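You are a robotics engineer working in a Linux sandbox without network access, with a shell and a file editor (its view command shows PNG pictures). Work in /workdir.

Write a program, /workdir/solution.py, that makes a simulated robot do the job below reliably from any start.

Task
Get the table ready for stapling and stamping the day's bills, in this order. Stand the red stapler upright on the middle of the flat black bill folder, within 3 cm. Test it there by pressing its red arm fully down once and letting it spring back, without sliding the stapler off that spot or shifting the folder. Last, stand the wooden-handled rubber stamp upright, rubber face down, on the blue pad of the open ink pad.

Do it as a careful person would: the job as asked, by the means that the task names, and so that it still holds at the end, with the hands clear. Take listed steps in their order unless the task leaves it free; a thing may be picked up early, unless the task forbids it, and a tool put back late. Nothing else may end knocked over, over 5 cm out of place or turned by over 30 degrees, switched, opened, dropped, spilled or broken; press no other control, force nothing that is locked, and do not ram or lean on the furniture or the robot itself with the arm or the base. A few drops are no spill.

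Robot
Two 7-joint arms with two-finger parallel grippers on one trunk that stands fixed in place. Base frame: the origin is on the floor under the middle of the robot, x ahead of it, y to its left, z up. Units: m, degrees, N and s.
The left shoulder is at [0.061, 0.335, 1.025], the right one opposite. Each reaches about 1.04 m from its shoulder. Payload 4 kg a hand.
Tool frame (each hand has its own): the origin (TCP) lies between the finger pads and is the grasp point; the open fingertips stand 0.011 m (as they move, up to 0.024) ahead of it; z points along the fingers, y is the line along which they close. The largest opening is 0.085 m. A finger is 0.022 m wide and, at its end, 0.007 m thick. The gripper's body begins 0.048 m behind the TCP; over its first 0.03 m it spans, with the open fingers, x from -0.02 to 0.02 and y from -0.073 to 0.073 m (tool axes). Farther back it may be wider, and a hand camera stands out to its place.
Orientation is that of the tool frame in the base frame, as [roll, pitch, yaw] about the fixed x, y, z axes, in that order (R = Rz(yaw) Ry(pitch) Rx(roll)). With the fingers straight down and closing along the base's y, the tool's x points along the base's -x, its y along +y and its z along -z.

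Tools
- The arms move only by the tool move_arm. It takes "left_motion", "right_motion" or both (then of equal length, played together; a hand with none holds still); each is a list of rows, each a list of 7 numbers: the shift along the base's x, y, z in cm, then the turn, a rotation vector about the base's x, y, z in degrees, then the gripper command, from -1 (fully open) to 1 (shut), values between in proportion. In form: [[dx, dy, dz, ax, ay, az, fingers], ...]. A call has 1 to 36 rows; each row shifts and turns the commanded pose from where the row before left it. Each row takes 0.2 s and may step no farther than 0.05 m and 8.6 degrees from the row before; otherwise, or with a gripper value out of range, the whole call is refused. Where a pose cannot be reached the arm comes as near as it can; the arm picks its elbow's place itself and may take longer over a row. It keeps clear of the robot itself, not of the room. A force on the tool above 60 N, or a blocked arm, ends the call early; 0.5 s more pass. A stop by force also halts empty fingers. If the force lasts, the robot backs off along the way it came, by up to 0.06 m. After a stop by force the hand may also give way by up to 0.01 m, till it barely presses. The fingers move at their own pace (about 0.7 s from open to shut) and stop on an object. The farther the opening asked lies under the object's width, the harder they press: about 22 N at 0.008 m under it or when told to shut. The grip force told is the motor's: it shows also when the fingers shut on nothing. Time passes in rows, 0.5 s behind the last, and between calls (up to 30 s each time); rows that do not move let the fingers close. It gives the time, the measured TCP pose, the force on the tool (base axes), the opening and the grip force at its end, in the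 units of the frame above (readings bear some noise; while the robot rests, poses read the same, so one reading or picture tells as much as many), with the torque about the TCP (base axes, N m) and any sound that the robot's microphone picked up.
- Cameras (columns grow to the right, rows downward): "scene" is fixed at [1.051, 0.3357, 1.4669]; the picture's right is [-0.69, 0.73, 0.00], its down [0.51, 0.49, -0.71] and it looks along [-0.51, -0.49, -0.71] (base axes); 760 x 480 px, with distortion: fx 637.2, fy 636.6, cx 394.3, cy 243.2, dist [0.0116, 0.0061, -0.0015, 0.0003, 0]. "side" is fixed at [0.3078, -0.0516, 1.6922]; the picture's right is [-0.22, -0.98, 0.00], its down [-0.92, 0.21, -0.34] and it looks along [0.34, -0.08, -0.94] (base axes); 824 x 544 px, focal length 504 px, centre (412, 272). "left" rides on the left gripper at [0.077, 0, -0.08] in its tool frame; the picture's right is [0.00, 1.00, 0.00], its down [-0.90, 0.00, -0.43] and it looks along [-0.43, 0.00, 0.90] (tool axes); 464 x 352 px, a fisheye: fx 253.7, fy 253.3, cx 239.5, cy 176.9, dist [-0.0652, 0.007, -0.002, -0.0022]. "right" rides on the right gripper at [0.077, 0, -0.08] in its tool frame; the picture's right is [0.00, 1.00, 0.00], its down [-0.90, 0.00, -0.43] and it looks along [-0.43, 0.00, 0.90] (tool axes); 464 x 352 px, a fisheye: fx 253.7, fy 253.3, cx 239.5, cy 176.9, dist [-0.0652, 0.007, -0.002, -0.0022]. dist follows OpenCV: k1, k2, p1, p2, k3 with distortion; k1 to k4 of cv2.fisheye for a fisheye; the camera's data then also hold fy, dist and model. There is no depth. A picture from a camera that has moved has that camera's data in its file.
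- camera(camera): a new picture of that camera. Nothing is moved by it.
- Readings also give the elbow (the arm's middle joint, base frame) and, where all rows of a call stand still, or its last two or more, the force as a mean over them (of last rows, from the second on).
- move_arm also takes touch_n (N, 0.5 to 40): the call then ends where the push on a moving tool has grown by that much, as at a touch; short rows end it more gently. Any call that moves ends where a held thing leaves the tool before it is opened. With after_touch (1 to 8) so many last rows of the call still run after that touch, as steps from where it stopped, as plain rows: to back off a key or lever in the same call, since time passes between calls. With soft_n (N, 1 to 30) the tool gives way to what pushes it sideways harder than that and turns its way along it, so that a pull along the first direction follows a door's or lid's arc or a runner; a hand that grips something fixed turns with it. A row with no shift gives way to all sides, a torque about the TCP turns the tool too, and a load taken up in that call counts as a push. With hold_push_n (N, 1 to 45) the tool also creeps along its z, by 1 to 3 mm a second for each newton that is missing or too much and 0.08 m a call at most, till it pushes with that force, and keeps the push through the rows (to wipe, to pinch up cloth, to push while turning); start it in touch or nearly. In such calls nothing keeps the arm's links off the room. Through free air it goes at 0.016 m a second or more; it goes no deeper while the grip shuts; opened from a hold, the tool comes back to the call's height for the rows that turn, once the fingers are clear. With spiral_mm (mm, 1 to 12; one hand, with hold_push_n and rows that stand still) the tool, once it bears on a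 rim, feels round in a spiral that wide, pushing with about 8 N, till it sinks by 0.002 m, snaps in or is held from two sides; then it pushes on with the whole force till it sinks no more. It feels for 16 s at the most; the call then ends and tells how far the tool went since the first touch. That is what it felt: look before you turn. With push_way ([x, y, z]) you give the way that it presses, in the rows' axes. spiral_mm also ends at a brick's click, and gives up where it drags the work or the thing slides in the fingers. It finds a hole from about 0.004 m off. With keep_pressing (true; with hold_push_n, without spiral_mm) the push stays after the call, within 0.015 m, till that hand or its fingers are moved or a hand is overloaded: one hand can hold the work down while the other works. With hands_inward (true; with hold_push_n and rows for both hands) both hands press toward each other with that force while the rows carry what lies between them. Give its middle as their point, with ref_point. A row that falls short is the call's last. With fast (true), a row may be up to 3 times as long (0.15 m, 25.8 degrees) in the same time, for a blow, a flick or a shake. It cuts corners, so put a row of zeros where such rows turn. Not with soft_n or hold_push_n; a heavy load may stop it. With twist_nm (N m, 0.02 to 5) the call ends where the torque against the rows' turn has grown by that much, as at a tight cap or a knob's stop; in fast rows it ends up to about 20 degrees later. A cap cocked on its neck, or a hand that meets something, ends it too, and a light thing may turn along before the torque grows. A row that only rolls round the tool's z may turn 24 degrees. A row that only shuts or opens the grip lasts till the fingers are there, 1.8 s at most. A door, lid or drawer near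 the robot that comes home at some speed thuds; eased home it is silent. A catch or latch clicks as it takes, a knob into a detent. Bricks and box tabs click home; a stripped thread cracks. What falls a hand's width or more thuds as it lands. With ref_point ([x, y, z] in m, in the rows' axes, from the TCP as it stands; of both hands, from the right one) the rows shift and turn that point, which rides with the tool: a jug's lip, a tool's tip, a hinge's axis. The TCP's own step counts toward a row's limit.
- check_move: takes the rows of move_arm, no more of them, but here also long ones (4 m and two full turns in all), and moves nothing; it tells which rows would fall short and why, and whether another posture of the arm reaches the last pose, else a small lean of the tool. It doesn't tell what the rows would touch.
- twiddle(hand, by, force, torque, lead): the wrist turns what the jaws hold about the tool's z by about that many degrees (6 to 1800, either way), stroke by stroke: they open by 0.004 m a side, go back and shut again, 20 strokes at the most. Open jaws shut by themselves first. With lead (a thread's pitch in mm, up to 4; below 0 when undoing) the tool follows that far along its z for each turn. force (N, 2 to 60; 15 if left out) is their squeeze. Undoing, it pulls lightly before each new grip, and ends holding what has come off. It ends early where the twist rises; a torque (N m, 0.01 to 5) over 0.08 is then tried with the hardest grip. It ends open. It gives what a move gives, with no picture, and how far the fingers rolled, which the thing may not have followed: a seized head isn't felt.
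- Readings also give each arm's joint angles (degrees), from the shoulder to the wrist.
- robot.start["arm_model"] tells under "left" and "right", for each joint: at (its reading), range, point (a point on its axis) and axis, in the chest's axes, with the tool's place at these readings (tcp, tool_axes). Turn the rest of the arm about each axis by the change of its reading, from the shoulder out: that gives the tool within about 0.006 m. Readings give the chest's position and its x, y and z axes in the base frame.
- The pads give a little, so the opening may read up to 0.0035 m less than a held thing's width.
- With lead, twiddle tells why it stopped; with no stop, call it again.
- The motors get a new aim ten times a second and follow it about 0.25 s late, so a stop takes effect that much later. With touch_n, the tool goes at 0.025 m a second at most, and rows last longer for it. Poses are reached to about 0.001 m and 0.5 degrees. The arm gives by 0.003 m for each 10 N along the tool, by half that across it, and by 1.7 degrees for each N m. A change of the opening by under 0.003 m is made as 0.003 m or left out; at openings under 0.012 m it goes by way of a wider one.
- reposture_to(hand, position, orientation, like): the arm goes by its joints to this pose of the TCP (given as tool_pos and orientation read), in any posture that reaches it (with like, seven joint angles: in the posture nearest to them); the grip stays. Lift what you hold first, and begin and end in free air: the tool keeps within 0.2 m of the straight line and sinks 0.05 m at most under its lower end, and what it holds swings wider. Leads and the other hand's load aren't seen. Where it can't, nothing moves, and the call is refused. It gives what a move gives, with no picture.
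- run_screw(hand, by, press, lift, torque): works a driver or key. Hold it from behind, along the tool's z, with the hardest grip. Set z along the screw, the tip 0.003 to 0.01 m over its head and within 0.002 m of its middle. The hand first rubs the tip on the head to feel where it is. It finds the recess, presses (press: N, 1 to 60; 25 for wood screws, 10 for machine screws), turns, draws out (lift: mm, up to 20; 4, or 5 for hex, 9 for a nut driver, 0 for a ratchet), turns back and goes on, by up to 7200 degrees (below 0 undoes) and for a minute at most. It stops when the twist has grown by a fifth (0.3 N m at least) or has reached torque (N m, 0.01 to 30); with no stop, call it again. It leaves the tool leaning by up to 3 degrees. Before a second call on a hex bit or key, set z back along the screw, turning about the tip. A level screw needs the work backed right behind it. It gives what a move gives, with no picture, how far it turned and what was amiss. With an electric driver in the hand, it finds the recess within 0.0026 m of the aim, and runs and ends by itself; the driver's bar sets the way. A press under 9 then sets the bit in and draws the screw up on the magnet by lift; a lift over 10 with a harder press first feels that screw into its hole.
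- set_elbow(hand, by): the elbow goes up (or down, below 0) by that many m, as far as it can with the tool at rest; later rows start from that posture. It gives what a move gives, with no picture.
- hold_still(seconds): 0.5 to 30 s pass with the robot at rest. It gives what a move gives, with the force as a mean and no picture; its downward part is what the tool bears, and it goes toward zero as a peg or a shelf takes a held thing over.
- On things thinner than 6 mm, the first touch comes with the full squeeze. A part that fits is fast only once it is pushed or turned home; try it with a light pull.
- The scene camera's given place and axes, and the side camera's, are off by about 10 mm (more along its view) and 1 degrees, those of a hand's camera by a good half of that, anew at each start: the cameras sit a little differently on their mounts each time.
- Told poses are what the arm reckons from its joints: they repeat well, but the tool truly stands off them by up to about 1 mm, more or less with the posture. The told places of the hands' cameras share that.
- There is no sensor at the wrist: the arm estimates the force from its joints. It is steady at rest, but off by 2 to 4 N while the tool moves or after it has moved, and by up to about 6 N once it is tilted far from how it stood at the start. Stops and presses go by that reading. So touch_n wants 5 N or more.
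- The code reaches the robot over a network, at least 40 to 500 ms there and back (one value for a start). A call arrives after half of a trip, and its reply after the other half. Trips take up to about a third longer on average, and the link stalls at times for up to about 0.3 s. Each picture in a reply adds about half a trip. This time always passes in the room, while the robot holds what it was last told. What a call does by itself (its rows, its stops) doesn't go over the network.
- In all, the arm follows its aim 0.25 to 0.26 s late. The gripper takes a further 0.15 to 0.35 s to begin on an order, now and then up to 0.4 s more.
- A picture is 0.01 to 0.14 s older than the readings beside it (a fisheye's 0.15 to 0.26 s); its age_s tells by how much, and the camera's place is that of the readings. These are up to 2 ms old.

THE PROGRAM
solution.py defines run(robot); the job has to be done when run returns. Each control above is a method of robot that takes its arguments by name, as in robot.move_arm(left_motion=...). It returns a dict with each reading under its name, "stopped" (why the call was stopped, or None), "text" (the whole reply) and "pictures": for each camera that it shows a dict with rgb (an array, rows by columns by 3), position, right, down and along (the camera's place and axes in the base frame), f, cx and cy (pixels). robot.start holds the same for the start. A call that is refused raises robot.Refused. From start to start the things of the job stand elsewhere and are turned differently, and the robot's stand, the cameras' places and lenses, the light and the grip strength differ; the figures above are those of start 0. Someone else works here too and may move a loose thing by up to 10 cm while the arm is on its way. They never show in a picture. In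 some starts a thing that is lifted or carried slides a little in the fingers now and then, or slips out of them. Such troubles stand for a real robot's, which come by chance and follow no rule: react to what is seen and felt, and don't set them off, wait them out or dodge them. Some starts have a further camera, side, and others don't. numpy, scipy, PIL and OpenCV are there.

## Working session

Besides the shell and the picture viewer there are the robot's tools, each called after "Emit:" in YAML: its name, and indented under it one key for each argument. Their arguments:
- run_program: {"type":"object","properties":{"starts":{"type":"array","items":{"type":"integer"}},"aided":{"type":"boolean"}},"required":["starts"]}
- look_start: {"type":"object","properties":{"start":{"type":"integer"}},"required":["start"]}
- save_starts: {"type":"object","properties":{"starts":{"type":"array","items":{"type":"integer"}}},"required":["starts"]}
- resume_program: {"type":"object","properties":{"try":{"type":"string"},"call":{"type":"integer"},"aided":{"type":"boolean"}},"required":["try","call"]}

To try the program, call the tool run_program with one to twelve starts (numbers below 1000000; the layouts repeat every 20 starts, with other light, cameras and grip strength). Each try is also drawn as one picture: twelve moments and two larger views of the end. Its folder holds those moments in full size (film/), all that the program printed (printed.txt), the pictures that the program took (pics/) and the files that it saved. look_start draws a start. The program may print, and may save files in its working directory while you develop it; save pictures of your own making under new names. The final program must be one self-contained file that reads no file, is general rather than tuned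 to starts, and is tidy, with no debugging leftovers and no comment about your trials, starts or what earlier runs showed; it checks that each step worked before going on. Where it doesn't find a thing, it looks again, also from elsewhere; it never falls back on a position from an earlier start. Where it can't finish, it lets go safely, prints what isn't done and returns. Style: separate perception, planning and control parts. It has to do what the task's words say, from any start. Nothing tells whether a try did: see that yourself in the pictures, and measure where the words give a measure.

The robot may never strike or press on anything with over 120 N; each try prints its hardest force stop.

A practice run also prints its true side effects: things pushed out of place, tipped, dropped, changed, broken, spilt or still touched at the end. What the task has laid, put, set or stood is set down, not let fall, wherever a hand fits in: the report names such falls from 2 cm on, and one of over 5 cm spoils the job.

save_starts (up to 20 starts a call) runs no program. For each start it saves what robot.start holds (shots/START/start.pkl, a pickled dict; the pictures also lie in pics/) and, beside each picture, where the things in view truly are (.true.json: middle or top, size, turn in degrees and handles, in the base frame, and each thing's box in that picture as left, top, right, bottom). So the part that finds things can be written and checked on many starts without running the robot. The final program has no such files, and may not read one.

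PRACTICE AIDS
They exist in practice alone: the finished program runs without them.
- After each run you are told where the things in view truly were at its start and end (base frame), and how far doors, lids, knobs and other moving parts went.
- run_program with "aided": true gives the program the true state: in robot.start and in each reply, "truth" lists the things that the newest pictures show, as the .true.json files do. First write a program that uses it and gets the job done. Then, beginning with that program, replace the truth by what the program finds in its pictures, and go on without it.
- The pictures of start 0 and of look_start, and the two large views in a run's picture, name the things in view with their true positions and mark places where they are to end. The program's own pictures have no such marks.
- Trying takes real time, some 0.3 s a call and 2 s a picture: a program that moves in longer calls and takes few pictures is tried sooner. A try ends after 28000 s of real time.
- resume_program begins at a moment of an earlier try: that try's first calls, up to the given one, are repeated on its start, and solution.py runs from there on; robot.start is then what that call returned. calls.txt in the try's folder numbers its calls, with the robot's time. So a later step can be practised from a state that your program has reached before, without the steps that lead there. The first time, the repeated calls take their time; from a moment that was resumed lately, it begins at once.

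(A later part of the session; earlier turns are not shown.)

```bash
cd /workdir && cat src/c_perception.py
```

```text
# =============================================================================
# Perception
# =============================================================================

WELL_SHOWN = 0.55           # with this share of its outline in a picture, a thing can be measured


class View:
    """One picture and its camera.  `mount` holds the camera's offset and tilt on its mount."""

    def __init__(self, picture, mount=None, tool=None, opening=0.085):
        self.rgb = cv2.GaussianBlur(np.asarray(picture["rgb"], np.float32), (0, 0), 0.6)
        self.told_place = np.asarray(picture["position"], float)
        self.told_axes = Rotation.from_matrix([picture["right"], picture["down"], picture["along"]]).as_matrix()
        self.focal = np.array([picture["f"], picture.get("fy", picture["f"])], float)
        self.centre = np.array([picture["cx"], picture["cy"]], float)
        self.distortion = np.r_[np.asarray(picture.get("dist", ()), float), np.zeros(5)][:5]
        self.fisheye = picture.get("model") == "fisheye"
        self.mount = np.zeros(6) if mount is None else mount
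        self.tool = tool
        self.gripper = [] if tool is None else [box.moved(tool) for box in self._gripper_boxes(opening)]
        self._colours = {}

    @staticmethod
    def _gripper_boxes(opening):
        inner, tip = opening / 2 - 0.003, fingertip_reach(opening) + 0.005
        boxes = [Box.spanning((-0.035, 0.035), (-0.05, 0.05), (-0.12, -0.052))]
        for side in (1, -1):
            boxes.append(Box.spanning((-0.014, 0.014), (side * inner, side * (inner + 0.016)), (-0.03, tip)))
            boxes.append(Box.spanning((-0.022, 0.022), (side * inner * 0.7, side * 0.08), (-0.08, tip - 0.038)))
        return boxes

    @property
    def eye(self):
        return self.told_place + self.mount[:3] @ self.told_axes

    def colour(self, kind):
        if kind not in self._colours:
            self._colours[kind] = kind.colour(*self.rgb.transpose(2, 0, 1)).astype(np.float32)
        return self._colours[kind]

    def _rays(self, points):
        return (points - self.eye) @ self.told_axes.T @ spin(self.mount[3:])[:3, :3]

    def project(self, points):
        ray, k = self._rays(points), self.distortion
        if self.fisheye:
            off_axis = np.minimum(np.arctan2(np.hypot(ray[..., 0], ray[..., 1]), ray[..., 2]), 1.4)
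            radius = off_axis * np.polyval([*k[3::-1], 1], off_axis ** 2)
            return unit(ray[..., :2]) * radius[..., None] * self.focal + self.centre
        x, y = (np.clip(ray[..., i] / np.maximum(ray[..., 2], 1e-3), -2, 2) for i in (0, 1))
        r2 = x * x + y * y
        gain = np.polyval([k[4], k[1], k[0], 1], r2)
        return np.stack([x * gain + 2 * k[2] * x * y + k[3] * (r2 + 2 * x * x),
                         y * gain + 2 * k[3] * x * y + k[2] * (r2 + 2 * y * y)], axis=-1) * self.focal + self.centre

    def sees(self, points, blockers=()):
        """Whether each point lies in the picture, with neither the gripper nor a blocker before it."""
        pixels = self.project(points)
        seen = ((pixels > 3) & (pixels < np.array(self.rgb.shape[1::-1]) - 4)).all(axis=-1)
        if self.fisheye:
            seen &= np.linalg.norm(pixels - self.centre, axis=-1) < 0.95 * self.focal[0]
        for box in (*self.gripper, *blockers):
            seen[seen] = ~box.hides(self.eye, points[seen])
        return seen

    def is_close_to(self, point):
        """Whether the camera looks down on a point from near enough to measure it well."""
        ray = self.eye - point
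        return np.linalg.norm(ray) < np.clip(1.5 * ray[2], 0.23, 0.38)

    def sample(self, kind, pixels):
        pixels = pixels.astype(np.float32)
        return cv2.remap(self.colour(kind), pixels[..., 0], pixels[..., 1], cv2.INTER_LINEAR,
                         borderMode=cv2.BORDER_REPLICATE)


@dataclass(eq=False)
class Thing:
    """A thing at a place, with how well the picture bears that out."""
    kind: Kind
    pose: np.ndarray
    fit: float = 0.0        # share of its visible outline that lies on an edge of its colour
    shown: float = 0.0      # share of its outline that is visible
    match: float = 0.0      # how well its colour fills the outline and no more, up to 1
    views: list = field(default_factory=list)       # hand pictures that show it at this place

    @property
    def upright(self):
        return self.pose[2, 2] > np.cos(np.radians(20))

    @property
    def lying(self):
        return self.pose[2, 2] < np.cos(np.radians(55))

    def boxes(self):
        return [box.moved(self.pose) for box in self.kind.bulk]

    def end_for_end(self):
        """The thing turned round so that its outline stays about where it is."""
        axis = SHELL_UP if self.kind is STAPLER and self.lying else UP
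        return Thing(self.kind, self.pose @ turned_about(np.eye(4), spin(np.pi * axis), SHELL_MIDDLE))


def coloured_parts(kind, pose, eye):
    """A thing's parts as seen from an eye.  The stapler's shell is open below: from there only its near flank shows."""
    ray = apply(np.linalg.inv(pose), eye) - SHELL_MIDDLE
    from_below = kind is STAPLER and ray @ SHELL_UP < 0
    parts = [part[part[:, 1] * np.sign(ray[1]) > -1e-5] if from_below else part for part in kind.parts]
    return [apply(pose, part) - eye for part in parts]


def outline(view, kind, pose, samples=140):
    """Points on a thing's silhouette (in its own frame) and their outward directions in the picture."""
    parts = coloured_parts(kind, pose, view.eye)
    ahead = unit(unit(np.concatenate(parts)).mean(axis=0))
    across = unit(np.cross(ahead, np.eye(3)[np.argmin(np.abs(ahead))]))
    plane = np.array([across, np.cross(ahead, across)])

    def flat(rays):
        return rays @ plane.T / np.maximum(rays @ ahead, 1e-3)[:, None]

    rims = [part[cv2.convexHull(flat(part).astype(np.float32), returnPoints=False)[:, 0]] for part in parts]
    rims = [np.vstack([rim, rim[:1]]) for rim in rims]
    lengths = [np.linalg.norm(np.diff(rim, axis=0), axis=1) for rim in rims]
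    normals = [unit(np.diff(flat(rim), axis=0)) @ [[0, -1], [1, 0]] for rim in rims]
    spacing = sum(length.sum() for length in lengths) / samples
    points, outward = [], []
    for i, (rim, length) in enumerate(zip(rims, lengths)):
        ends = np.r_[0, np.cumsum(length)]
        along = np.arange(spacing / 2, ends[-1], spacing)
        edge = np.searchsorted(ends, along) - 1
        rays = rim[edge] + ((along - ends[edge]) / length[edge])[:, None] * (rim[edge + 1] - rim[edge])
        free = np.ones(len(rays), bool)
        for j in set(range(len(rims))) - {i}:
            free &= (((flat(rays)[:, None] - flat(rims[j])[:-1]) * normals[j]).sum(axis=-1) > 0).any(axis=1)
        points.append(rays[free] + view.eye)
        outward.append(normals[i][edge][free] @ plane)
    points, outward = np.concatenate(points), np.concatenate(outward)
    for label in kind.labels:
        bare = label.moved(pose).distance(points) > 0
        points, outward = points[bare], outward[bare]
    return apply(np.linalg.inv(pose), points), unit(view.project(points + 1e-4 * outward) - view.project(points))


@dataclass
class Edges:
    """Where the edges of a thing's colour lie along its expected outline."""
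    view: View
    points: np.ndarray      # in the thing's frame
    pixels: np.ndarray
    normals: np.ndarray
    fit: float
    shown: float

    def errors(self, pose):
        return ((self.view.project(apply(pose, self.points)) - self.pixels) * self.normals).sum(axis=1)


def trace_edges(view, kind, pose, reach, blockers=()):
    """Look for the edge of the thing's colour within `reach` metres of its outline."""
    points, normals = outline(view, kind, pose)
    placed = apply(pose, points)
    seen = view.sees(placed, blockers)
    if seen.sum() < 12:
        return Edges(view, points[:0], normals[:0], normals[:0], 0.0, 0.0)
    points, normals, placed = points[seen], normals[seen], placed[seen]
    per_metre = view.focal[0] / np.median(np.linalg.norm(placed - view.eye, axis=1))
    span = max(reach * per_metre, 2.5)
    steps = np.arange(-span - 3, span + 3, 0.25)
    expected = view.project(placed)
    profiles = view.sample(kind, expected[:, None] + steps[:, None] * normals[:, None])
    drop = -ndimage.gaussian_filter1d(profiles, 3.5, axis=1, order=1) * 4
    peaks = (drop >= np.roll(drop, 1, axis=1)) & (drop >= np.roll(drop, -1, axis=1)) & (np.abs(steps) <= span)
    drop = np.where(peaks, drop * (1 - 0.4 * (steps / span) ** 2), 0)
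    found, offset = drop.max(axis=1) > 0.05, steps[drop.argmax(axis=1)]
    fit = np.mean(found * np.exp(-0.5 * (offset / (0.7 + 0.0004 * per_metre)) ** 2))
    pixels = expected + offset[:, None] * normals
    return Edges(view, points[found], pixels[found], normals[found], float(fit), float(seen.mean()))


def coverage(view, thing, blockers):
    """The share of a thing's visible inside that has its colour."""
    rim = apply(thing.pose, outline(view, thing.kind, thing.pose)[0])
    points = np.concatenate([rim.mean(axis=0) + scale * (rim - rim.mean(axis=0)) for scale in (0.3, 0.6, 0.85)])
    points = points[view.sees(points, blockers)]
    return float(np.mean(view.sample(thing.kind, view.project(points)[None]) > 0.4)) if len(points) else 0.0


def softened(errors, scale):
    """Errors rescaled so that least squares pays little heed to those far above `scale`."""
    return np.sign(errors) * scale * np.sqrt(np.log1p((errors / scale) ** 2))


def slid(pose, change):
    """A pose slid level by change[:2] and turned about the vertical by change[2] radians."""
    return shift(*change[:2]) @ turned_about(pose, spin([0, 0, change[2]]), pose[:3, 3])


def nudged_about(pivot):
    """A move that shifts a pose by change[:3] and turns it about a point by the rotation vector change[3:]."""
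    return lambda pose, change: shift(*change[:3]) @ turned_about(pose, spin(change[3:]), pivot)


def settle(views, thing, blockers=(), move=slid, spread=(0.03, 0.03, 0.5), reaches=(0.009, 0.006, 0.003, 0.002)):
    """Fit a thing's outline to some pictures.  It may move by `move`, each way by about `spread`."""
    spread, change = np.asarray(spread), np.zeros(len(spread))
    for reach in reaches:
        traced = [trace_edges(view, thing.kind, move(thing.pose, change), reach, blockers) for view in views]
        if sum(len(edges.points) for edges in traced) < 12:
            break

        def errors(values):
            pose = move(thing.pose, values)
            misses = np.concatenate([edges.errors(pose) for edges in traced])
            return np.r_[softened(misses, 350 * reach), values / spread]

        change = least_squares(errors, change, x_scale=spread, max_nfev=6).x
    pose = move(thing.pose, change)
    traced = [trace_edges(view, thing.kind, pose, 0.002, blockers) for view in views]
    shown = np.array([edges.shown for edges in traced])
    fit = shown @ [edges.fit for edges in traced] / (shown.sum() + 1e-9)
    return Thing(thing.kind, pose, fit, shown.max(), thing.match)


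def barely_settle(view, thing, move=slid, spread=(0.0003, 0.0003, 0.004)):
    """Fit a thing that is taken to be where it is expected."""
    return settle([view], thing, move=move, spread=spread, reaches=(0.003, 0.002))


def is_in_place(view, thing):
    """Whether a close picture shows a thing within a few millimetres of where it was last seen."""
    loose = settle([view], thing, reaches=(0.006, 0.003, 0.002))
    return barely_settle(view, thing).fit > 0.45 or (loose.fit > 0.35 and apart(loose.pose, thing.pose) < 0.005)


class TopView:
    """How much a level patch at a kind's height has that kind's colour: -1 to 1, and 0 where hidden."""

    def __init__(self, view, kind, area, level, blockers):
        self.view, self.kind, self.level = view, kind, level
        vertices = np.concatenate(kind.parts)
        self.size = np.ptp(vertices, axis=0)
        self.height = level + (vertices[:, 2].min() + vertices[:, 2].max()) / 2
        self.border = int(1.5 * self.size.max() / kind.grain)
        self.origin = area.pose[:2, 3] - area.half[:2] - self.border * kind.grain
        counts = (2 * area.half[:2] / kind.grain).astype(int) + 2 * self.border + 1
        cells = np.moveaxis(np.indices(counts), 0, -1) * kind.grain + self.origin
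        points = np.dstack([cells, np.full(counts, self.height)])
        colour = 2 * np.clip(view.sample(kind, view.project(points)), 0, 1) - 1
        self.seen = view.sees(points, blockers)
        self.colour = (colour * self.seen).astype(np.float32)

    def blobs(self, count):
        """Places of the strongest patches of about the kind's size."""
        width = self.size[:2].min() / self.kind.grain
        colour = (self.colour + 1) * self.seen
        blob = cv2.GaussianBlur(colour, (0, 0), 0.3 * width) - 0.7 * cv2.GaussianBlur(colour, (0, 0), 0.9 * width)
        peaks = (blob == ndimage.maximum_filter(blob, int(width) + 1)) & (blob > 0.15)
        cells = np.argwhere(peaks[self.border:-self.border, self.border:-self.border]) + self.border
        return cells[np.argsort(-blob[tuple(cells.T)])[:count]] * self.kind.grain + self.origin

    def best_shift(self, pose, reach, rest):
        """Slide a silhouette to where the colour fills it best.  Gives the match and the pose there."""
        grain, eye = self.kind.grain, self.view.eye
        shadows = []
        for rays in coloured_parts(self.kind, pose @ rest, eye):
            shadow = eye[:2] + rays[:, :2] * (self.height - eye[2]) / np.minimum(rays[:, 2:], -0.02)
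            shadows.append((shadow - self.origin) / grain)
        rim, slack = 5, int(reach / grain)
        low = np.concatenate(shadows).min(axis=0).astype(int) - rim
        high = np.concatenate(shadows).max(axis=0).astype(int) + rim + 2
        if (low < slack).any() or (high + slack > self.colour.shape).any():
            return -1.0, pose
        inside = np.zeros(high - low, np.uint8)
        for shadow in shadows:
            cv2.fillConvexPoly(inside, cv2.convexHull(np.int32((shadow - low)[:, ::-1] * 16)), 1, shift=4)
        ring = cv2.dilate(inside, np.ones((3, 3)), iterations=rim - 1) - inside
        pattern = (inside / inside.sum() - ring / ring.sum()).astype(np.float32) / 2
        patch = self.colour[low[0] - slack:high[0] + slack, low[1] - slack:high[1] + slack]
        scores = cv2.matchTemplate(patch, pattern, cv2.TM_CCORR)
        best = np.array(np.unravel_index(scores.argmax(), scores.shape))
        return float(scores.max()), shift(*(best - slack) * grain) @ pose

    def guesses(self, rests):
        """The likeliest poses for each patch of colour, way of resting and half turn."""
        for place, rest in product(self.blobs(5), rests):
            for first in np.arange(0, self.kind.period, 180):
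                yaws = np.arange(first, min(first + 180, self.kind.period), 10)
                pose = shift(*place, self.level)
                for reach in (0.4 * self.size.max(), 0.15 * self.size.max()):
                    tries = [self.best_shift(shift(*pose[:3, 3]) @ turn("z", yaw), reach, rest) for yaw in yaws]
                    match, pose = max(tries, key=lambda attempt: attempt[0])
                    if match < 0.15:
                        break
                else:
                    yield Thing(self.kind, pose @ rest, match=match)


def merit(thing):
    return thing.match + thing.fit * min(1.0, 0.4 + thing.shown)


def credible(thing):
    if not thing.kind.crisp:
        return thing.match > 0.6
    if thing.shown < WELL_SHOWN:
        return thing.shown > 0.25 and thing.match > 0.2 and thing.fit > 0.65
    return thing.match > 0.2 and thing.fit > 0.3 and merit(thing) > 0.6 + 0.3 * thing.shown


def calibrate(mount, things, tool_views, apparent):
    """Adjust a hand camera's mount so that its pictures of the same resting things agree.

    `apparent` gives the poses at which the things appear in the last of the views.
    """
    seen = [(thing, [view for view in thing.views if view in tool_views]) for thing in things]
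    seen = [(thing, views) for thing, views in seen if views]
    if not seen:
        return
    spread = np.r_[0.005, 0.005, 0.01, [0.007] * 3, [0.03, 0.03, 0.3] * len(seen)]
    change = np.r_[mount, np.zeros(3 * len(seen))]

    def poses(values):
        return [slid(thing.pose, part) for (thing, _), part in zip(seen, values[6:].reshape(-1, 3))]

    def errors(values, scale):
        mount[:] = values[:6]
        found = [edges.errors(pose) for group, pose in zip(traced, poses(values)) for edges in group]
        return np.r_[0.3 * softened(np.concatenate(found), scale), values / spread]

    for reach, scales in ((0.006, (10, 3)), (0.004, (1.2,)), (0.002, (0.6,))):
        traced = [[trace_edges(view, thing.kind, apparent.get(thing, pose) if view is tool_views[-1] else pose, reach)
                   for view in views] for (thing, views), pose in zip(seen, poses(change))]
        for scale in scales:
            change = least_squares(errors, change, x_scale=spread, max_nfev=5, args=(scale,)).x
        mount[:], apparent = change[:6], {}
    for (thing, _), pose in zip(seen, poses(change)):
        thing.pose = pose


class Scene:
    """What is known of the things on the table and of the hand cameras' mounts."""

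    def __init__(self):
        self.things = {}
        self.mounts = {side: np.zeros(6) for side in ("left", "right")}
        self._looks = {side: [] for side in self.mounts}
        self._placings = []         # each place at which a thing has been measured
        self._surveyed = []
        self._toward_lid = np.zeros(3)      # from the ink pad; the longer, the surer

    def boxes(self, without=()):
        boxes = [box for kind, thing in self.things.items() if kind not in without for box in thing.boxes()]
        if PAD in self.things and PAD not in without:
            pad = self.things[PAD].pose
            boxes += [lid.moved(pad) for lid in PAD_LIDS if pad[:3, :3] @ unit(lid.pose[:3, 3]) @ self._toward_lid > -1.5]
        return boxes

    def footprints(self):
        """Points of the table on which things have been seen."""
        sure = [thing for thing in self._placings if thing.fit > 0.6 and thing.pose[2, 3] < TABLE_HEIGHT + 0.005]
        return np.vstack([*self._surveyed, *(apply(thing.pose, part) for thing in sure for part in thing.kind.parts)])

    def blockers(self, kind):
        """Boxes that may hide a part of this kind of thing."""
        return self.boxes(without=(kind, FOLDER, PAD, TREE))

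    def level_under(self, kind, point):
        """Height of what a thing of this kind would rest on at a point."""
        for base, height in ((FOLDER, FOLDER_THICKNESS), (PAD, PAD_HEIGHT)):
            if kind in (STAPLER, STAMP) and base in self.things:
                top = self.things[base].boxes()[-1]
                if (np.abs(top.local(point)) < top.half)[:2].all():
                    return TABLE_HEIGHT + height
        return TABLE_HEIGHT

    def search(self, view, kind, area=WORK_AREA, tipped=False):
        """The places within an area where a picture may show a kind of thing, best first."""
        blockers = self.blockers(kind)
        rests = [np.eye(4)] + (kind.fallen if tipped else [])
        level = self.level_under(kind, area.pose[:3, 3]) if area is not WORK_AREA else TABLE_HEIGHT
        top_view = TopView(view, kind, area, level, blockers)
        guesses = sorted(top_view.guesses(rests), key=lambda guess: -guess.match)
        if not kind.crisp:
            return guesses
        guesses = [guess for guess in guesses[:10] if guess.match > guesses[0].match - 0.25]
        for guess in guesses:
            ray = np.r_[guess.pose[:2, 3], top_view.height] - view.eye
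            guess.pose = shift(*ray * (self.level_under(kind, guess.pose[:3, 3]) - level) / ray[2]) @ guess.pose
        return sorted((settle([view], guess, blockers) for guess in guesses), key=merit, reverse=True)

    def survey(self, views, kinds, tipped=False):
        """Find things anywhere on the table, trusting places on which several pictures agree."""
        for kind in kinds:
            self.things.pop(kind, None)
            found = [[thing for thing in self.search(view, kind, tipped=tipped) if self._has_room(thing)]
                     for view in views]
            doubt = 0.9 if kind.crisp else 0.2
            best_vote = 0.35 if kind.crisp else 0.15
            for candidate in (thing for things in found for thing in things):
                near = [[thing for thing in things if apart(thing.pose, candidate.pose) < 0.06] for things in found]
                voters = [things[0] for things in near if things and merit(things[0]) > doubt]
                weights = np.array([merit(thing) - doubt for thing in voters])
                if weights.sum() > best_vote:
                    best_vote, pose = weights.sum(), voters[weights.argmax()].pose.copy()
                    pose[:2, 3] = np.average([thing.pose[:2, 3] for thing in voters], axis=0, weights=weights)
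                    self.things[kind] = Thing(kind, pose)
        self._surveyed += [self.things[kind].pose[:3, 3].copy() for kind in kinds if kind in self.things]

    def _has_room(self, thing):
        tall = [other for other in self.things.values() if not other.kind.crisp]
        return all(apart(thing.pose, other.pose) > 0.06 for other in tall)

    def seen_from_two_sides(self, thing, side):
        headings = [heading(view.tool) for view in thing.views if view.mount is self.mounts[side]]
        return any(abs(wrap(first - second)) > 60 for first, second in product(headings, headings))

    def update(self, view, side, held=None, tipped=()):
        """Take in a hand's picture.  Gives for each kind whether it is measured (True), gone (False) or neither."""
        sightings = {kind: self._follow(view, kind, kind in tipped) for kind in list(self.things) if kind is not held}
        apparent = {self._enter(sighting, view): sighting.pose for sighting in sightings.values() if sighting}
        if held is None:
            self._looks[side] = self._looks[side][:4] + self._looks[side][4:][-3:] + [view]
            calibrate(self.mounts[side], self._placings, self._looks[side], apparent)
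        for thing, pose in apparent.items():
            self._refine(thing, pose, side, thing.kind in tipped)
        if sightings.get(PAD):
            self._look_for_lid(view)
        return {kind: sighting and True for kind, sighting in sightings.items()}

    def _look_for_lid(self, view):
        """Weigh on which side of the ink pad its black lid lies open.  Until that is plain, it counts as on both."""
        pad = self.things[PAD].pose
        for lid in PAD_LIDS:
            points = apply(pad @ lid.pose, np.array(list(product(*[np.linspace(-0.7, 0.7, 5)] * 2, [0]))) * lid.half)
            black = np.sign(view.sample(FOLDER, view.project(points)[None])[0] - 0.5)
            self._toward_lid += np.mean(black * view.sees(points, self.blockers(PAD))) * pad[:3, :3] @ unit(lid.pose[:3, 3])

    def _follow(self, view, kind, tipped):
        """Check a thing's place against a picture.  Gives the thing if it can be measured, and False if it is gone."""
        known, blockers = self.things[kind], self.blockers(kind)
        close = view.is_close_to(known.pose[:3, 3])
        as_known = settle([view], known, blockers, spread=(0.001, 0.001, 0.01), reaches=(0.003,))
        hidden = as_known.shown < (0.2 if close and kind.crisp else 0.8)
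        if hidden or (as_known.fit > 0.6 and as_known.shown < WELL_SHOWN):
            return None
        thing = settle([view], known, blockers) if kind.crisp else Thing(kind, known.pose)
        if thing.fit < (0.75 if close and thing.shown > 0.85 else 0.6):
            area = Box(shift(*known.pose[:3, 3]), np.array([0.13, 0.13, 0]))
            found = next(filter(credible, self.search(view, kind, area, tipped or not known.upright)), None)
            if found and (found.fit > thing.fit + 0.1 or not kind.crisp):
                thing = found
            elif thing.fit < 0.4:
                return False if close and coverage(view, known, blockers) < 0.7 else None
        if thing.upright and known.upright and abs(wrap(heading(thing.pose) - heading(known.pose))) > 165:
            thing = settle([view], thing.end_for_end(), blockers) if kind.crisp else thing
        if kind.crisp and close and thing.shown > WELL_SHOWN:
            return thing
        if not kind.crisp or (apart(thing.pose, known.pose) > 0.025 and thing.fit > 0.65 and thing.shown > 0.25):
            self.things[kind] = Thing(kind, thing.pose)
        return None

    def _enter(self, sighting, view):
        """Add a picture to the thing's present placing, or open a new placing if the thing has plainly moved."""
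        known = self.things[sighting.kind]
        moved = apart(sighting.pose, known.pose) > 0.035 or swing(sighting.pose, known.pose) > 12
        if moved or known not in self._placings:
            known = self.things[sighting.kind] = sighting
            self._placings.append(known)
        known.views.append(view)
        return known

    def _refine(self, thing, apparent, side, tipped):
        """Measure a thing in its newest picture, and forget older ones that disagree."""
        kind, blockers, (*older, newest) = thing.kind, self.blockers(thing.kind), thing.views[-5:]
        if self.seen_from_two_sides(thing, side):
            thing.pose = self._joint_pose(thing, tipped)
        shared, alone = (settle([newest], Thing(kind, pose), blockers) for pose in (thing.pose, apparent))
        fresh = alone if alone.fit > shared.fit + 0.2 else shared
        thing.pose, thing.fit, thing.shown = fresh.pose, fresh.fit, fresh.shown
        for view in older:
            then = settle([view], thing, blockers, reaches=(0.006, 0.003))
            if then.fit < 0.3 or apart(then.pose, thing.pose) > 0.005:
                thing.views.remove(view)

    def _joint_pose(self, thing, tipped):
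        """Pictures from two sides also tell the nose from the tail, and whether a thing rests on some edge."""
        blockers, views = self.blockers(thing.kind), thing.views[-4:]
        ways = [thing, thing.end_for_end()] if thing.kind is STAPLER else [thing]
        ways = [settle(views, way, blockers) for way in ways]
        best = max(ways, key=lambda way: way.fit)
        if tipped and best.fit < 0.7:
            free = nudged_about(thing.boxes()[-1].pose[:3, 3])
            for way in [settle(views, way, blockers, free, spread=[0.01] * 3 + [0.2] * 3) for way in ways]:
                lowest = min(box.corners()[:, 2].min() for box in way.boxes()) - TABLE_HEIGHT
                if way.fit > max(best.fit + 0.1, 0.6) and -0.006 < lowest < PAD_HEIGHT + 0.004:
                    best = way
        return best.pose

    def find_in_hand(self, view, kind, expected):
        """Where a held thing is: about as expected, unless the picture plainly shows that it has slid or swung."""
        move, closing_axis = nudged_about(view.tool[:3, 3]), view.tool[:3, 1]
        best = barely_settle(view, Thing(kind, expected), move, [0.0003] * 3 + [0.004] * 3)
        for swung, sunk in product((0, -15, 15, -30, 30), (0, 0.01, 0.02)):
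            if best.fit > 0.65:
                break
            start = move(expected, np.r_[0, 0, -sunk, np.radians(swung) * closing_axis])
            thing = settle([view], Thing(kind, start), move=move, spread=(0.004, 0.004, 0.006, 0.12, 0.12, 0.12),
                           reaches=(0.008, 0.006, 0.004, 0.002, 0.001))
            if thing.fit > max(best.fit + 0.1, 0.6) and thing.fit * thing.shown > 0.3:
                best = thing
        return best if best.fit > 0.5 else Thing(kind, expected)
```

```bash
cd /workdir && cat src/d_planning.py
```

```text
# =============================================================================
# Planning
# =============================================================================

OPEN = 0.085
APPROACH_OPENING = 0.064
SNUG_OPENING = 0.048        # for a thing that stands close beside another
HOVER = 0.095               # the hand looks and waits this far back along its fingers
CARRY_HEIGHTS = {STAPLER: 0.06, STAMP: 0.047}       # of a carried thing's underside over the table
SAGGED_HEIGHT = 0.032       # it may slide down to about here in the fingers
FINGERS_DOWN = np.diag([-1.0, 1.0, -1.0, 1.0])
CAMERA_IN_TOOL = np.array([0.077, 0.0, -0.08])
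TABLE = Box.spanning((0.15, 1.3), (-0.8, 0.8), (0, TABLE_HEIGHT))
MAST = Box.spanning((-0.1, -0.02), (-0.03, 0.03), (0, 1.8))


def backed(pose, distance=HOVER):
    return pose @ shift(z=-distance)


def raised(pose, height):
    return shift(z=max(0.0, height - pose[2, 3])) @ pose


def likeness(pose, headings):
    """By how many degrees a pose falls short of a quarter turn from each of some headings."""
    return sum(max(0.0, 90 - abs(wrap(heading(pose) - other))) for other in headings)


def cheapest_first(options):
    """The choices among (cost, choice) pairs that have a finite cost."""
    return [choice for cost, choice in sorted(options, key=lambda option: option[0]) if np.isfinite(cost)]


def leaning(azimuth, lean, flipped=False):
    """Tool orientation whose fingers point down and, by `lean`, toward `azimuth`; the jaws close level."""
    return turn("z", azimuth) @ turn("y", -lean) @ FINGERS_DOWN @ turn("z", 180 * flipped)


def between(start, end, share, long_way=False):
    """The pose part way from one to another, turning about the vertical the short or the long way."""
    quaternion = Rotation.from_matrix(end[:3, :3] @ start[:3, :3].T).as_quat()
    twist = wrap(np.degrees(2 * np.arctan2(quaternion[2], quaternion[3])))
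    twist -= 360 * np.sign(twist) * long_way
    rest = rotvec_between(start, turn("z", -twist) @ end)
    pose = turn("z", share * twist) @ spin(share * rest) @ start
    pose[:3, 3] = start[:3, 3] + share * (end[:3, 3] - start[:3, 3])
    return pose


def path_through(keys, stride=0.025, turning=6.0):
    """One pose for each row of a move through key poses, easing in and out at each."""
    path = []
    for start, end in zip(keys, keys[1:]):
        length = max(np.linalg.norm(end[:3, 3] - start[:3, 3]) / stride, swing(start, end) / turning)
        if length > 1e-3:
            speeds = np.ones(int(np.ceil(length)) + 1)
            speeds[[0, -1]] = 0.5
            path += [between(start, end, share) for share in np.cumsum(speeds) / speeds.sum()]
    return path or keys[-1:]


def finger_balls(opening):
    """Rows of (x, y, z, radius) in the tool frame that cover the fingers."""
    half, tip = opening / 2, fingertip_reach(opening)
    pads = [(x, side * (half + 0.004), z, 0.007)
            for side, x, z in product((1, -1), (-0.006, 0.006), (tip - 0.006, tip - 0.02))]
    links = [ball for side in (1, -1) for ball in ((0, side * (half + 0.014), -0.025, 0.018),
                                                   (0, side * (0.034 + half / 2), -0.06, 0.024))]
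    return np.array(pads + links)


BODY_BALLS = np.array([
    (0, 0, -0.070, 0.026), (0, 0, -0.105, 0.045), (0, 0, -0.15, 0.05), (0, 0, -0.2, 0.052), (0, 0, -0.25, 0.052),
    (0, 0, -0.31, 0.06), (0.08, 0, -0.092, 0.028), (-0.045, 0, -0.1, 0.032),
    (0.055, 0.025, -0.175, 0.038), (0.055, -0.025, -0.175, 0.038)])


def hand_balls(opening):
    return np.vstack([finger_balls(opening), BODY_BALLS])


def load_balls(kind, held):
    """Small balls over the faces of a held thing, in the tool frame; `held` is its pose there."""
    points = []
    for box in kind.bulk:
        ticks = [np.linspace(-half, half, int(half / 0.009) + 2) for half in box.half]
        points.append(apply(held @ box.pose, np.array(list(product(*ticks)))))
    points = np.concatenate(points)
    return np.c_[points, np.full(len(points), 0.002)]


def clearance(poses, balls, boxes):
    """For each tool pose, the least gap between its balls and the boxes."""
    poses = np.asarray(poses)
    centres = np.einsum("...ij,bj->...bi", poses[..., :3, :3], balls[:, :3]) + poses[..., None, :3, 3]
    gaps = [(box.distance(centres) - balls[:, 3]).min(axis=-1) for box in boxes]
    return np.min(gaps + [np.ones(poses.shape[:-2])], axis=0)


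class Arm:
    """The kinematics of one arm, to rehearse paths before they are played."""

    def __init__(self, start, side):
        model = start["arm_model"][side]
        chest = shift(*start["chest position"])
        chest[:3, :3] = np.transpose(start["chest axes"])
        tool = shift(*model["tcp"])
        tool[:3, :3] = Rotation.from_matrix(np.transpose(model["tool_axes"])).as_matrix()
        self.side, self.tool = side, chest @ tool
        self.at = np.radians(model["at"])
        self.limits = np.radians(np.array(model["range"]) + [5, -5])
        self.points = apply(chest, model["point"])
        self.axes = unit(np.array(model["axis"]) @ chest[:3, :3].T)
        shoulder, elbow, wrist = self.points[[1, 3, 5]]
        self.shoulder, self.hand_length = shoulder, np.linalg.norm(self.tool[:3, 3] - wrist)
        self.reach = np.linalg.norm(elbow - shoulder) + np.linalg.norm(wrist - elbow)

    def slack(self, poses):
        """How much farther the arm could stretch at these tool poses."""
        wrist = poses[..., :3, 3] - self.hand_length * poses[..., :3, 2]
        return self.reach - np.linalg.norm(wrist - self.shoulder, axis=-1)

    def drawn_in(self, pose, distance):
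        """A pose shifted level toward the shoulder."""
        return shift(*distance * unit(self.shoulder - pose[:3, 3])[:2]) @ pose

    def forward(self, joints):
        """The tool's pose, and each joint's place and axis."""
        moved, points, axes = np.eye(4), [], []
        for point, axis, angle in zip(self.points, self.axes, joints - self.at):
            points.append(apply(moved, point))
            axes.append(moved[:3, :3] @ axis)
            step = spin(axis * angle)
            step[:3, 3] = point - step[:3, :3] @ point
            moved = moved @ step
        return moved @ self.tool, np.array(points), np.array(axes)

    def follow(self, joints, path):
        """Follow a path with the least joint motion, as the robot does.

        Gives the last joint angles and points along the arm at each pose, or None if it can't.
        """
        limbs = []
        tool, points, axes = self.forward(joints)
        for pose in path:
            before = joints
            for gain in (0.5, 1.0, 1.0):
                error = np.r_[pose[:3, 3] - tool[:3, 3], cv2.Rodrigues(pose[:3, :3] @ tool[:3, :3].T)[0].ravel()]
                jacobian = np.vstack([np.cross(axes, tool[:3, 3] - points).T, axes.T])
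                joints = joints + gain * jacobian.T @ np.linalg.solve(jacobian @ jacobian.T + 1e-5 * np.eye(6), error)
                tool, points, axes = self.forward(joints)
            low, high = np.minimum(self.limits[:, 0], before), np.maximum(self.limits[:, 1], before)
            strained = (joints < low) | (joints > high) | (np.abs(joints - before) > 0.35)
            if strained.any() or np.linalg.norm(pose[:3, 3] - tool[:3, 3]) > 0.002:
                return None
            shoulder, elbow, wrist = points[[1, 3, 5]]
            limbs.append(np.vstack([np.linspace(shoulder, elbow, 5)[2:], np.linspace(elbow, wrist, 5)[1:]]))
        return joints, np.array(limbs)


@dataclass
class State:
    """A hand's tool pose and joint angles."""
    arm: Arm
    pose: np.ndarray
    joints: np.ndarray


@dataclass
class Move:
    path: list
    end: State

    @property
    def climbs(self):
        """Whether the path arches over something."""
        heights = [pose[2, 3] for pose in self.path]
        return max(heights) > max(heights[0], heights[-1]) + 0.01


@dataclass
class Grip:
    """A way to take a thing: the tool's pose in the thing's frame."""
    reach: np.ndarray       # as the open jaws come in
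    hold: np.ndarray        # once the jaws have squared the thing
    opening: float
    cost: float


def stapler_grips(opening, offsets):
    """Across the red shell, at some offsets from the centre of weight.  Askew grips are for the edge of reach."""
    grips = []
    for offset, lean, flipped in product(offsets, range(-40, 41, 10), (False, True)):
        at_shell = shift(x=offset - 0.003, z=0.044 + 0.12 * offset)
        square = leaning(0, lean, flipped) @ shift(z=0.003)
        for skew, roll in product((0, -10, 10), (0, -5, 5, -10, 10, -20, 20)):
            cost = 0.012 * abs(lean) + 0.08 * abs(skew) + 0.12 * abs(roll) + 2000 * offset ** 2
            grips.append(Grip(at_shell @ turn("z", skew) @ turn("x", roll) @ square, at_shell @ square, opening, cost))
    return grips


def stamp_grips(opening):
    """On the round knob, from any side.  A fallen stamp is taken with the fingertips, to keep them off the table."""
    grips = []
    slants = [(lean, 0.0) for lean in range(0, 51, 10)] + list(product(range(40, 81, 10), (0.015, 0.02)))
    for azimuth, (lean, back), flipped in product(range(0, 360, 15), slants, (False, True)):
        if lean or not flipped:
            pose = backed(shift(*KNOB_MIDDLE) @ leaning(azimuth, lean, flipped), back)
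            block_hidden = flipped and lean > 10        # the camera then looks down the stamp's axis
            grips.append(Grip(pose, pose, opening, 0.015 * lean + (back / 0.015) ** 3 + 0.2 * block_hidden))
    return grips


def awkward_grips():
    """On a fallen stamp's knob, also askew and from the block's side, where the hand can only lay it down again."""
    grips = []
    for side, lean, roll, skew, back, flipped in product(
            (90, -90), range(-40, 41, 10), (0, -10, 10, -20, 20), (0, -15, 15), (0.015, 0.02), (False, True)):
        from_above = turn("x", side) @ turn("z", 90 + skew) @ turn("x", roll) @ leaning(0, lean, flipped)
        pose = backed(shift(*KNOB_MIDDLE) @ from_above, back)
        cost = 0.01 * abs(lean) + 0.03 * abs(roll) + 0.03 * abs(skew) + (back / 0.015) ** 3
        grips.append(Grip(pose, pose, SNUG_OPENING, cost))
    return grips


GRIP_SETS = {STAPLER: [stapler_grips(APPROACH_OPENING, [0.0]), stapler_grips(SNUG_OPENING, np.arange(-2, 3) * 0.015)],
             STAMP: [stamp_grips(APPROACH_OPENING), stamp_grips(SNUG_OPENING), awkward_grips()]}


def rolling_arc(stapler):
    """Offsets for a fingertip that draws the base plate's upper edge round its lower one, and then leaves it."""
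    outward, angles = unit(-stapler[:3, 2] * [1, 1, 0]), np.radians(np.arange(0, 69, 4))[:, None]
    arc = ((STAPLER_WIDTH * np.sin(angles) + STAPLER_PLATE * (1 - np.cos(angles))) * outward
           + (STAPLER_WIDTH * (np.cos(angles) - 1) + STAPLER_PLATE * np.sin(angles)) * UP)
    return np.vstack([arc, arc[-1] + np.arange(1, 8)[:, None] * (0.003 * outward + 0.001 * UP)])


class Planner:
    """Chooses hands, grips and paths that keep clear of everything the scene knows."""

    def __init__(self, scene):
        self.scene = scene

    def obstacles(self, without=()):
        things = [Box(box.pose, box.half + [0.004, 0.004, 0], box.rounding) for box in self.scene.boxes(without)]
        return things + [MAST, TABLE]

    def rehearse(self, state, path, balls, margin, without=()):
        """The move along a path, if it keeps the margin (or all the room it begins with) everywhere."""
        boxes = self.obstacles(without)
        gaps = clearance([state.pose] + path, balls, boxes)
        if gaps.min() < min(margin, gaps[0] - 0.001) or state.arm.slack(np.array(path)).min() < 0.004:
            return None
        followed = state.arm.follow(state.joints, path)
        if followed is None:
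            return None
        joints, limbs = followed
        gaps = np.min([box.distance(limbs).min(axis=1) for box in boxes], axis=0)
        return Move(path, State(state.arm, path[-1], joints)) if gaps.min() > min(0.07, gaps[0] - 0.001) else None

    def straight(self, state, end, opening, without=()):
        """A short straight move toward or away from a thing."""
        return self.rehearse(state, path_through([state.pose, end], 0.015), hand_balls(opening), 0.002, without)

    def travel(self, state, end, ways=(False, True), lowest=0.0):
        """A move of the empty hand through free air; `ways` tells whether it may turn the long way round."""
        start, balls = state.pose, hand_balls(OPEN)
        margin = min(0.025, float(clearance(end, balls, self.obstacles())) - 0.001)
        if margin < 0.005 or state.arm.slack(end) < 0.008:
            return None
        heights = [height for height in (0, TABLE_HEIGHT + 0.22, SAFE_HEIGHT) if height >= lowest]
        for height, inward, long_way in product(heights, (0, 0.12), ways):
            middle = raised(state.arm.drawn_in(between(start, end, 0.5, long_way), inward), height)
            routes = [[start, middle, end]] if inward or long_way or height else [[start, end]]
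            if height > min(start[2, 3], end[2, 3]) + 0.02:
                top = raised(state.arm.drawn_in(start, inward), height)
                upright = [[start, top, middle, raised(end, height), end], [start, top, middle, end]]
                routes = upright[:1] if lowest else routes + upright
            for keys in routes:
                move = self.rehearse(state, path_through(keys, 0.035, 7.0), balls, margin)
                if move:
                    return move
        return None

    def first_travel(self, state, poses, lowest=0.0):
        """The move to the first of some poses that the hand can get to, with a short turn if that can be."""
        balls, boxes = hand_balls(OPEN), self.obstacles()
        poses = [pose for pose in poses if state.arm.slack(pose) > 0.015 and clearance(pose, balls, boxes) > 0.02]
        tries = [(pose, long_way) for batch in (poses[:6], poses[6:24]) for long_way in (False, True) for pose in batch]
        return next(filter(None, (self.travel(state, pose, (long_way,), lowest) for pose, long_way in tries)), None)

    def park(self, state):
        """A move up, back and out to the side, where the hand is out of the other one's way."""
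        x, y, _ = state.arm.shoulder
        poses = [shift(x + ahead, y + np.sign(y) * aside, SAFE_HEIGHT) @ leaning(azimuth, 0)
                 for ahead, aside in ((0.35, 0.15), (0.45, 0.1), (0.35, 0.03)) for azimuth in range(0, 360, 60)]
        poses[:6] = sorted(poses[:6], key=lambda pose: swing(state.pose, pose))
        return self.first_travel(state, poses)

    def overview(self, state, point, unlike=()):
        """A move high over the table, to where the hand's camera sees a point and all around it."""
        options = []
        for azimuth, lean, flipped in product(range(0, 360, 20), (0, 10, 20, 30), (False, True)):
            pose = shift(*point) @ leaning(azimuth, lean, flipped)
            if lean or not flipped:
                pose = backed(pose, (SAFE_HEIGHT - point[2]) / np.cos(np.radians(lean)))
                options.append((2 * lean + 0.3 * swing(state.pose, pose) + 2 * likeness(pose, unlike), pose))
        return self.first_travel(state, cheapest_first(options), lowest=SAFE_HEIGHT)

    def viewpoint(self, state, point, distance, unlike=()):
        """A move to where the hand's camera sees a point, turned well away from the given headings."""
        tall = self.scene.boxes(without=JOB_KINDS)
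        around = point + 0.05 * np.array([(1, 1, 0), (1, -1, 0), (-1, 1, 0), (-1, -1, 0)])
        options = []
        for azimuth, lean, flipped, nearer in product(range(0, 360, 20), range(0, 41, 10), (False, True), (0, 0.05)):
            pose = backed(shift(*point) @ leaning(azimuth, lean, flipped), distance - nearer)
            eye = apply(pose, CAMERA_IN_TOOL)
            if (lean or not flipped) and not any(box.hides(eye, around).any() for box in tall):
                cost = 2 * lean + 0.3 * swing(state.pose, pose) + 2 * likeness(pose, unlike) + 400 * nearer
                options.append((cost, pose))
        return self.first_travel(state, cheapest_first(options))

    def goals(self, kind, base):
        """Poses in which a thing stands on the middle of its base, each with a cost."""
        pose = self.scene.things[base].pose
        if kind is STAPLER:
            return [(pose @ shift(z=FOLDER_THICKNESS) @ turn("z", yaw), 0.003 * abs(wrap(yaw - 90, 180)))
                    for yaw in range(0, 360, 15)]
        return [(pose @ shift(z=PAD_HEIGHT) @ turn("z", yaw + off), 0.06 * abs(off))
                for yaw in (0, 180) for off in (0, -5, 5, -10, 10)]

    def over_table(self, points, margin=0.0):
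        """Whether points lie amid the places where things have stood, and so surely over the table."""
        hull = cv2.convexHull(self.scene.footprints()[:, :2].astype(np.float32))
        return np.array([cv2.pointPolygonTest(hull, (float(x), float(y)), True) >= margin for x, y, *_ in points])

    def spare_spots(self, kind, near):
        """Lists of free poses on the table, with costs, to put a thing down and take it anew: upright, else lying."""
        boxes, balls = self.scene.boxes(without=(kind,)), load_balls(kind, np.eye(4))
        grid = np.array([(near[0] + dx, near[1] + dy, TABLE_HEIGHT)
                         for dx, dy in product(np.arange(-0.3, 0.31, 0.025), repeat=2)])
        spots = np.reshape([shift(*spot) @ turn("z", yaw) for spot in grid[self.over_table(grid)]
                            for yaw in range(0, 360, 30)], (-1, 4, 4))

        def ranked(rest, added_costs=0.0):
            poses, underside = spots @ rest, balls[apply(rest, balls[:, :3])[:, 2] < 0.003]
            gaps = clearance(poses, underside, boxes)
            costs = 3 * np.linalg.norm(spots[:, :3, 3] - near, axis=1) + 20 * np.maximum(0.04 - gaps, 0) + added_costs
            middle = 0.6 * kind.bulk[0].corners()
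            return [(poses[index], costs[index]) for index in np.argsort(costs)
                    if gaps[index] > 0.01 and self.over_table(apply(poses[index], middle)).all()][:120]

        def lying(rest):
            """A stamp is best laid with its knob toward the robot and with room for a hand that slants over it."""
            next_grip = shift(*KNOB_MIDDLE) @ leaning(-90 * np.sign(rest[2, 1]), 50)
            room = clearance(spots @ rest @ next_grip, BODY_BALLS, boxes)
            return ranked(rest, 30 * np.maximum(0.05 - room, 0) + 0.5 * (spots @ rest)[:, 0, 2])

        yield ranked(np.eye(4))
        if kind is STAMP:
            yield [spot for rest in kind.fallen for spot in lying(rest)]

    def lift(self, state, kind, held):
        """The lift of a thing just taken, which rights a fallen one if it can; `held` is its pose in the tool frame."""
        start, up, balls = state.pose, (state.pose @ held)[:3, 2], hand_balls(KNOB_WIDTH)
        top = raised(shift(z=0.015) @ start, TABLE_HEIGHT + CARRY_HEIGHTS[kind] + np.linalg.inv(held)[2, 3])
        fallen = up[2] < 0.9
        path = path_through([start, shift(z=0.05) @ start if fallen else top], 0.01)
        rise = self.rehearse(state, path, balls, 0.002, (kind,))
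        if rise is None or not fallen:
            return rise
        balls = np.vstack([balls, load_balls(kind, held)])
        for spot in (top, state.arm.drawn_in(top, 0.08)):
            ends = [turned_about(tipped_to(spot, up, UP), turn("z", yaw), spot[:3, 3]) for yaw in range(-175, 176, 35)]
            costs = [self._strain(state.arm, end, kind) + 0.005 * swing(start, end) for end in ends]
            for end in cheapest_first(zip(costs, ends)):
                for via in ([], [tipped_to(pose, pose[:3, 2], -UP) for pose in (spot, end)]):
                    path = path_through([rise.end.pose, *via, end], 0.01, 5.0)
                    move = self.rehearse(rise.end, path, balls, 0.004, (kind,))
                    if move:
                        return Move(rise.path + move.path, move.end)
        return rise

    def _carry_routes(self, start, end):
        """Key poses of the ways to carry a thing: straight, round, round with the thing turned slim, and over."""
        sideways = unit(np.cross(UP, end[:3, 3] - start[:3, 3]))

        def via(share, aside=0.0, yaw=0.0, long_way=False):
            pose = shift(*aside * sideways) @ between(start, end, share, long_way)
            return turned_about(pose, turn("z", yaw), pose[:3, 3])

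        detours = [[via(share, aside)] for aside in (-0.03, 0.03, -0.06, 0.06, -0.1, 0.1, -0.15, 0.15)
                   for share in (0.5, 0.25, 0.75)]
        detours += [[via(0.15, aside / 2, yaw), via(0.65, aside, yaw)]
                    for yaw in (-45, 45, -80, 80, -110, 110) for aside in (0, -0.03, 0.03, -0.06, 0.06, -0.09, 0.09)]
        detours += [[via(0.5, long_way=True)]]
        yield [start, end]
        for keys in detours:
            if self.over_table([key[:3, 3] for key in keys], margin=0.02).all():
                yield [start, *keys, end]
        for long_way, rise in product((False, True), (0.03, 0.07, 0.125)):
            yield [start, *(shift(z=rise) @ key for key in (start, via(0.5, long_way=long_way), end)), end]

    def carry(self, state, kind, held, goal):
        """A move of a held thing to just over its goal, low over the table if it can be."""
        end = shift(z=TABLE_HEIGHT + CARRY_HEIGHTS[kind] - goal[2, 3]) @ goal @ np.linalg.inv(held)
        sagged = np.linalg.inv(state.pose) @ shift(z=SAGGED_HEIGHT - CARRY_HEIGHTS[kind]) @ state.pose @ held
        balls = np.vstack([hand_balls(KNOB_WIDTH), load_balls(kind, held), load_balls(kind, sagged)])
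        margin = min(0.012, float(clearance(end, balls, self.obstacles(without=(kind,)))) - 0.001)
        if margin < 0.003:
            return None
        moves = (self.rehearse(state, path_through(keys, 0.018, 5.0), balls, margin, without=(kind,))
                 for keys in self._carry_routes(state.pose, end))
        return next(filter(None, moves), None)

    def put_down(self, state, kind, held, goal):
        """The carry to a goal, if the hand can then also set the thing down and back away."""
        place = goal @ np.linalg.inv(held)
        carry = self.carry(state, kind, held, goal)
        lower = carry and self.straight(carry.end, place, APPROACH_OPENING, without=(kind,))
        leave = lower and self.straight(lower.end, backed(place), APPROACH_OPENING, without=(kind,))
        return carry if leave else None

    def _strain(self, arm, poses, kind, opening=APPROACH_OPENING):
        """A cost for working at tool poses near the end of reach or close to things; infinite where it can't."""
        boxes = self.obstacles(without=(kind, FOLDER, PAD))[:-1]
        slack = np.minimum(arm.slack(poses), arm.slack(poses @ shift(z=-HOVER)))
        gaps = np.minimum(clearance(poses, hand_balls(opening), boxes),
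                          clearance(poses @ shift(z=-HOVER), hand_balls(OPEN), boxes) - 0.005)
        cost = 25 * np.maximum(0.055 - slack, 0) + 30 * np.maximum(0.04 - gaps, 0)
        return np.where((slack > 0.012) & (gaps > 0.004) & (poses[..., 2, 2] < -0.1), cost, np.inf)

    def best_carry(self, state, kind, held, goals):
        """The carry to the best of some goals for a thing in the hand, and that goal."""
        places = np.reshape([goal for goal, _ in goals], (-1, 4, 4)) @ np.linalg.inv(held)
        costs = self._strain(state.arm, places, kind) + [cost for _, cost in goals] + 0.005 * swing(state.pose, places)
        for index in np.argsort(costs)[:min(12, np.isfinite(costs).sum())]:
            carry = self.put_down(state, kind, held, goals[index][0])
            if carry:
                return carry, goals[index][0]
        return None, None

    def transfer(self, states, kind, grips, goals):
        """The best of some grips, and the move to hover over it, from which a thing can be brought to one of the goals.

        `states` lists the hands, the preferred one first.
        """
        thing, opening = self.scene.things[kind], grips[0].opening
        picks = thing.pose @ np.array([grip.reach for grip in grips])
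        fits = (clearance(picks, BODY_BALLS, thing.boxes()) > -0.001) & (picks[:, 2, 2] < -0.55)
        for width, margin in ((opening, 0.002), (KNOB_WIDTH, 0.001)):
            fits[fits] = clearance(picks[fits], hand_balls(width), self.obstacles(without=(kind,))) > margin
        goal_poses, goal_costs = np.array([goal for goal, _ in goals]), [cost for _, cost in goals]
        options = []
        for rank, state in enumerate(states):
            costs = self._strain(state.arm, picks, kind, opening) + 0.002 * swing(state.pose, picks) + 0.6 * rank
            for number in np.flatnonzero(fits & np.isfinite(costs)):
                grip, pick = grips[number], picks[number]
                places = goal_poses @ grip.hold
                to_place = self._strain(state.arm, places, kind) + 0.005 * swing(pick, places) + goal_costs
                options.append((costs[number] + grip.cost + to_place.min(), (state, grip, pick)))
        second_best = []        # with these the thing has to be carried over others
        for state, grip, pick in cheapest_first(options)[:40]:
            held = np.linalg.inv(grip.hold)
            approach = self.travel(state, backed(pick))
            descend = approach and self.straight(approach.end, pick, opening, without=(kind,))
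            lift = descend and self.lift(descend.end, kind, held)
            carry = lift and self.best_carry(lift.end, kind, held, goals)[0]
            if carry and not carry.climbs:
                return grip, approach
            second_best += [(grip, approach)] if carry else []
            if len(second_best) == 8:
                break
        return second_best[0] if second_best else (None, None)

    def _poke(self, state, options, motion):
        """The move to hover over the best of some (cost, pose) options from which shut fingers can make a motion."""
        options = [(cost + self._strain(state.arm, pose, STAPLER) + 0.005 * swing(state.pose, pose), pose)
                   for cost, pose in options]
        for pose in cheapest_first(options)[:20]:
            approach = self.travel(state, backed(pose))
            path = path_through([backed(pose), pose], 0.015) + [shift(*offset) @ pose for offset in motion]
            if approach and self.rehearse(approach.end, path, hand_balls(0.0), 0.002, without=(STAPLER,)):
                return approach, pose
        return None, None

    def press(self, state):
        """The move to hover over the stapler's nose, and the tool pose at which shut fingers touch it."""
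        stapler = self.scene.things[STAPLER].pose
        spot, options = apply(stapler, STAPLER_PRESS_SPOT), []
        for lean, azimuth, flipped in product((0, 10, 20, 30), range(0, 360, 45), (False, True)):
            pose = backed(shift(*spot) @ leaning(heading(stapler) + azimuth, lean, flipped), fingertip_reach(0))
            options.append((0.05 * lean + 0.3 * (azimuth % 90 > 0), shift(z=0.011 * np.sin(np.radians(lean))) @ pose))
        return self._poke(state, options, [(0, 0, -0.018)])

    def roll_up(self, state):
        """For a stapler on its side: the move to hover, and the tool pose that touches its base plate's upper edge."""
        stapler = self.scene.things[STAPLER].pose
        spot = apply(stapler, (0, np.sign(stapler[2, 1]) * STAPLER_WIDTH / 2, STAPLER_PLATE - 0.003))
        options = []
        for lean, azimuth, roll in product((0, 10, 20, 30), (0, 180), (90, -90)):
            tip = shift(*spot) @ leaning(heading(stapler) + azimuth, lean) @ turn("z", roll)
            options.append((0.05 * lean, shift(z=0.007 * np.sin(np.radians(lean))) @ backed(tip, fingertip_reach(0))))
        return self._poke(state, options, rolling_arc(stapler))
```

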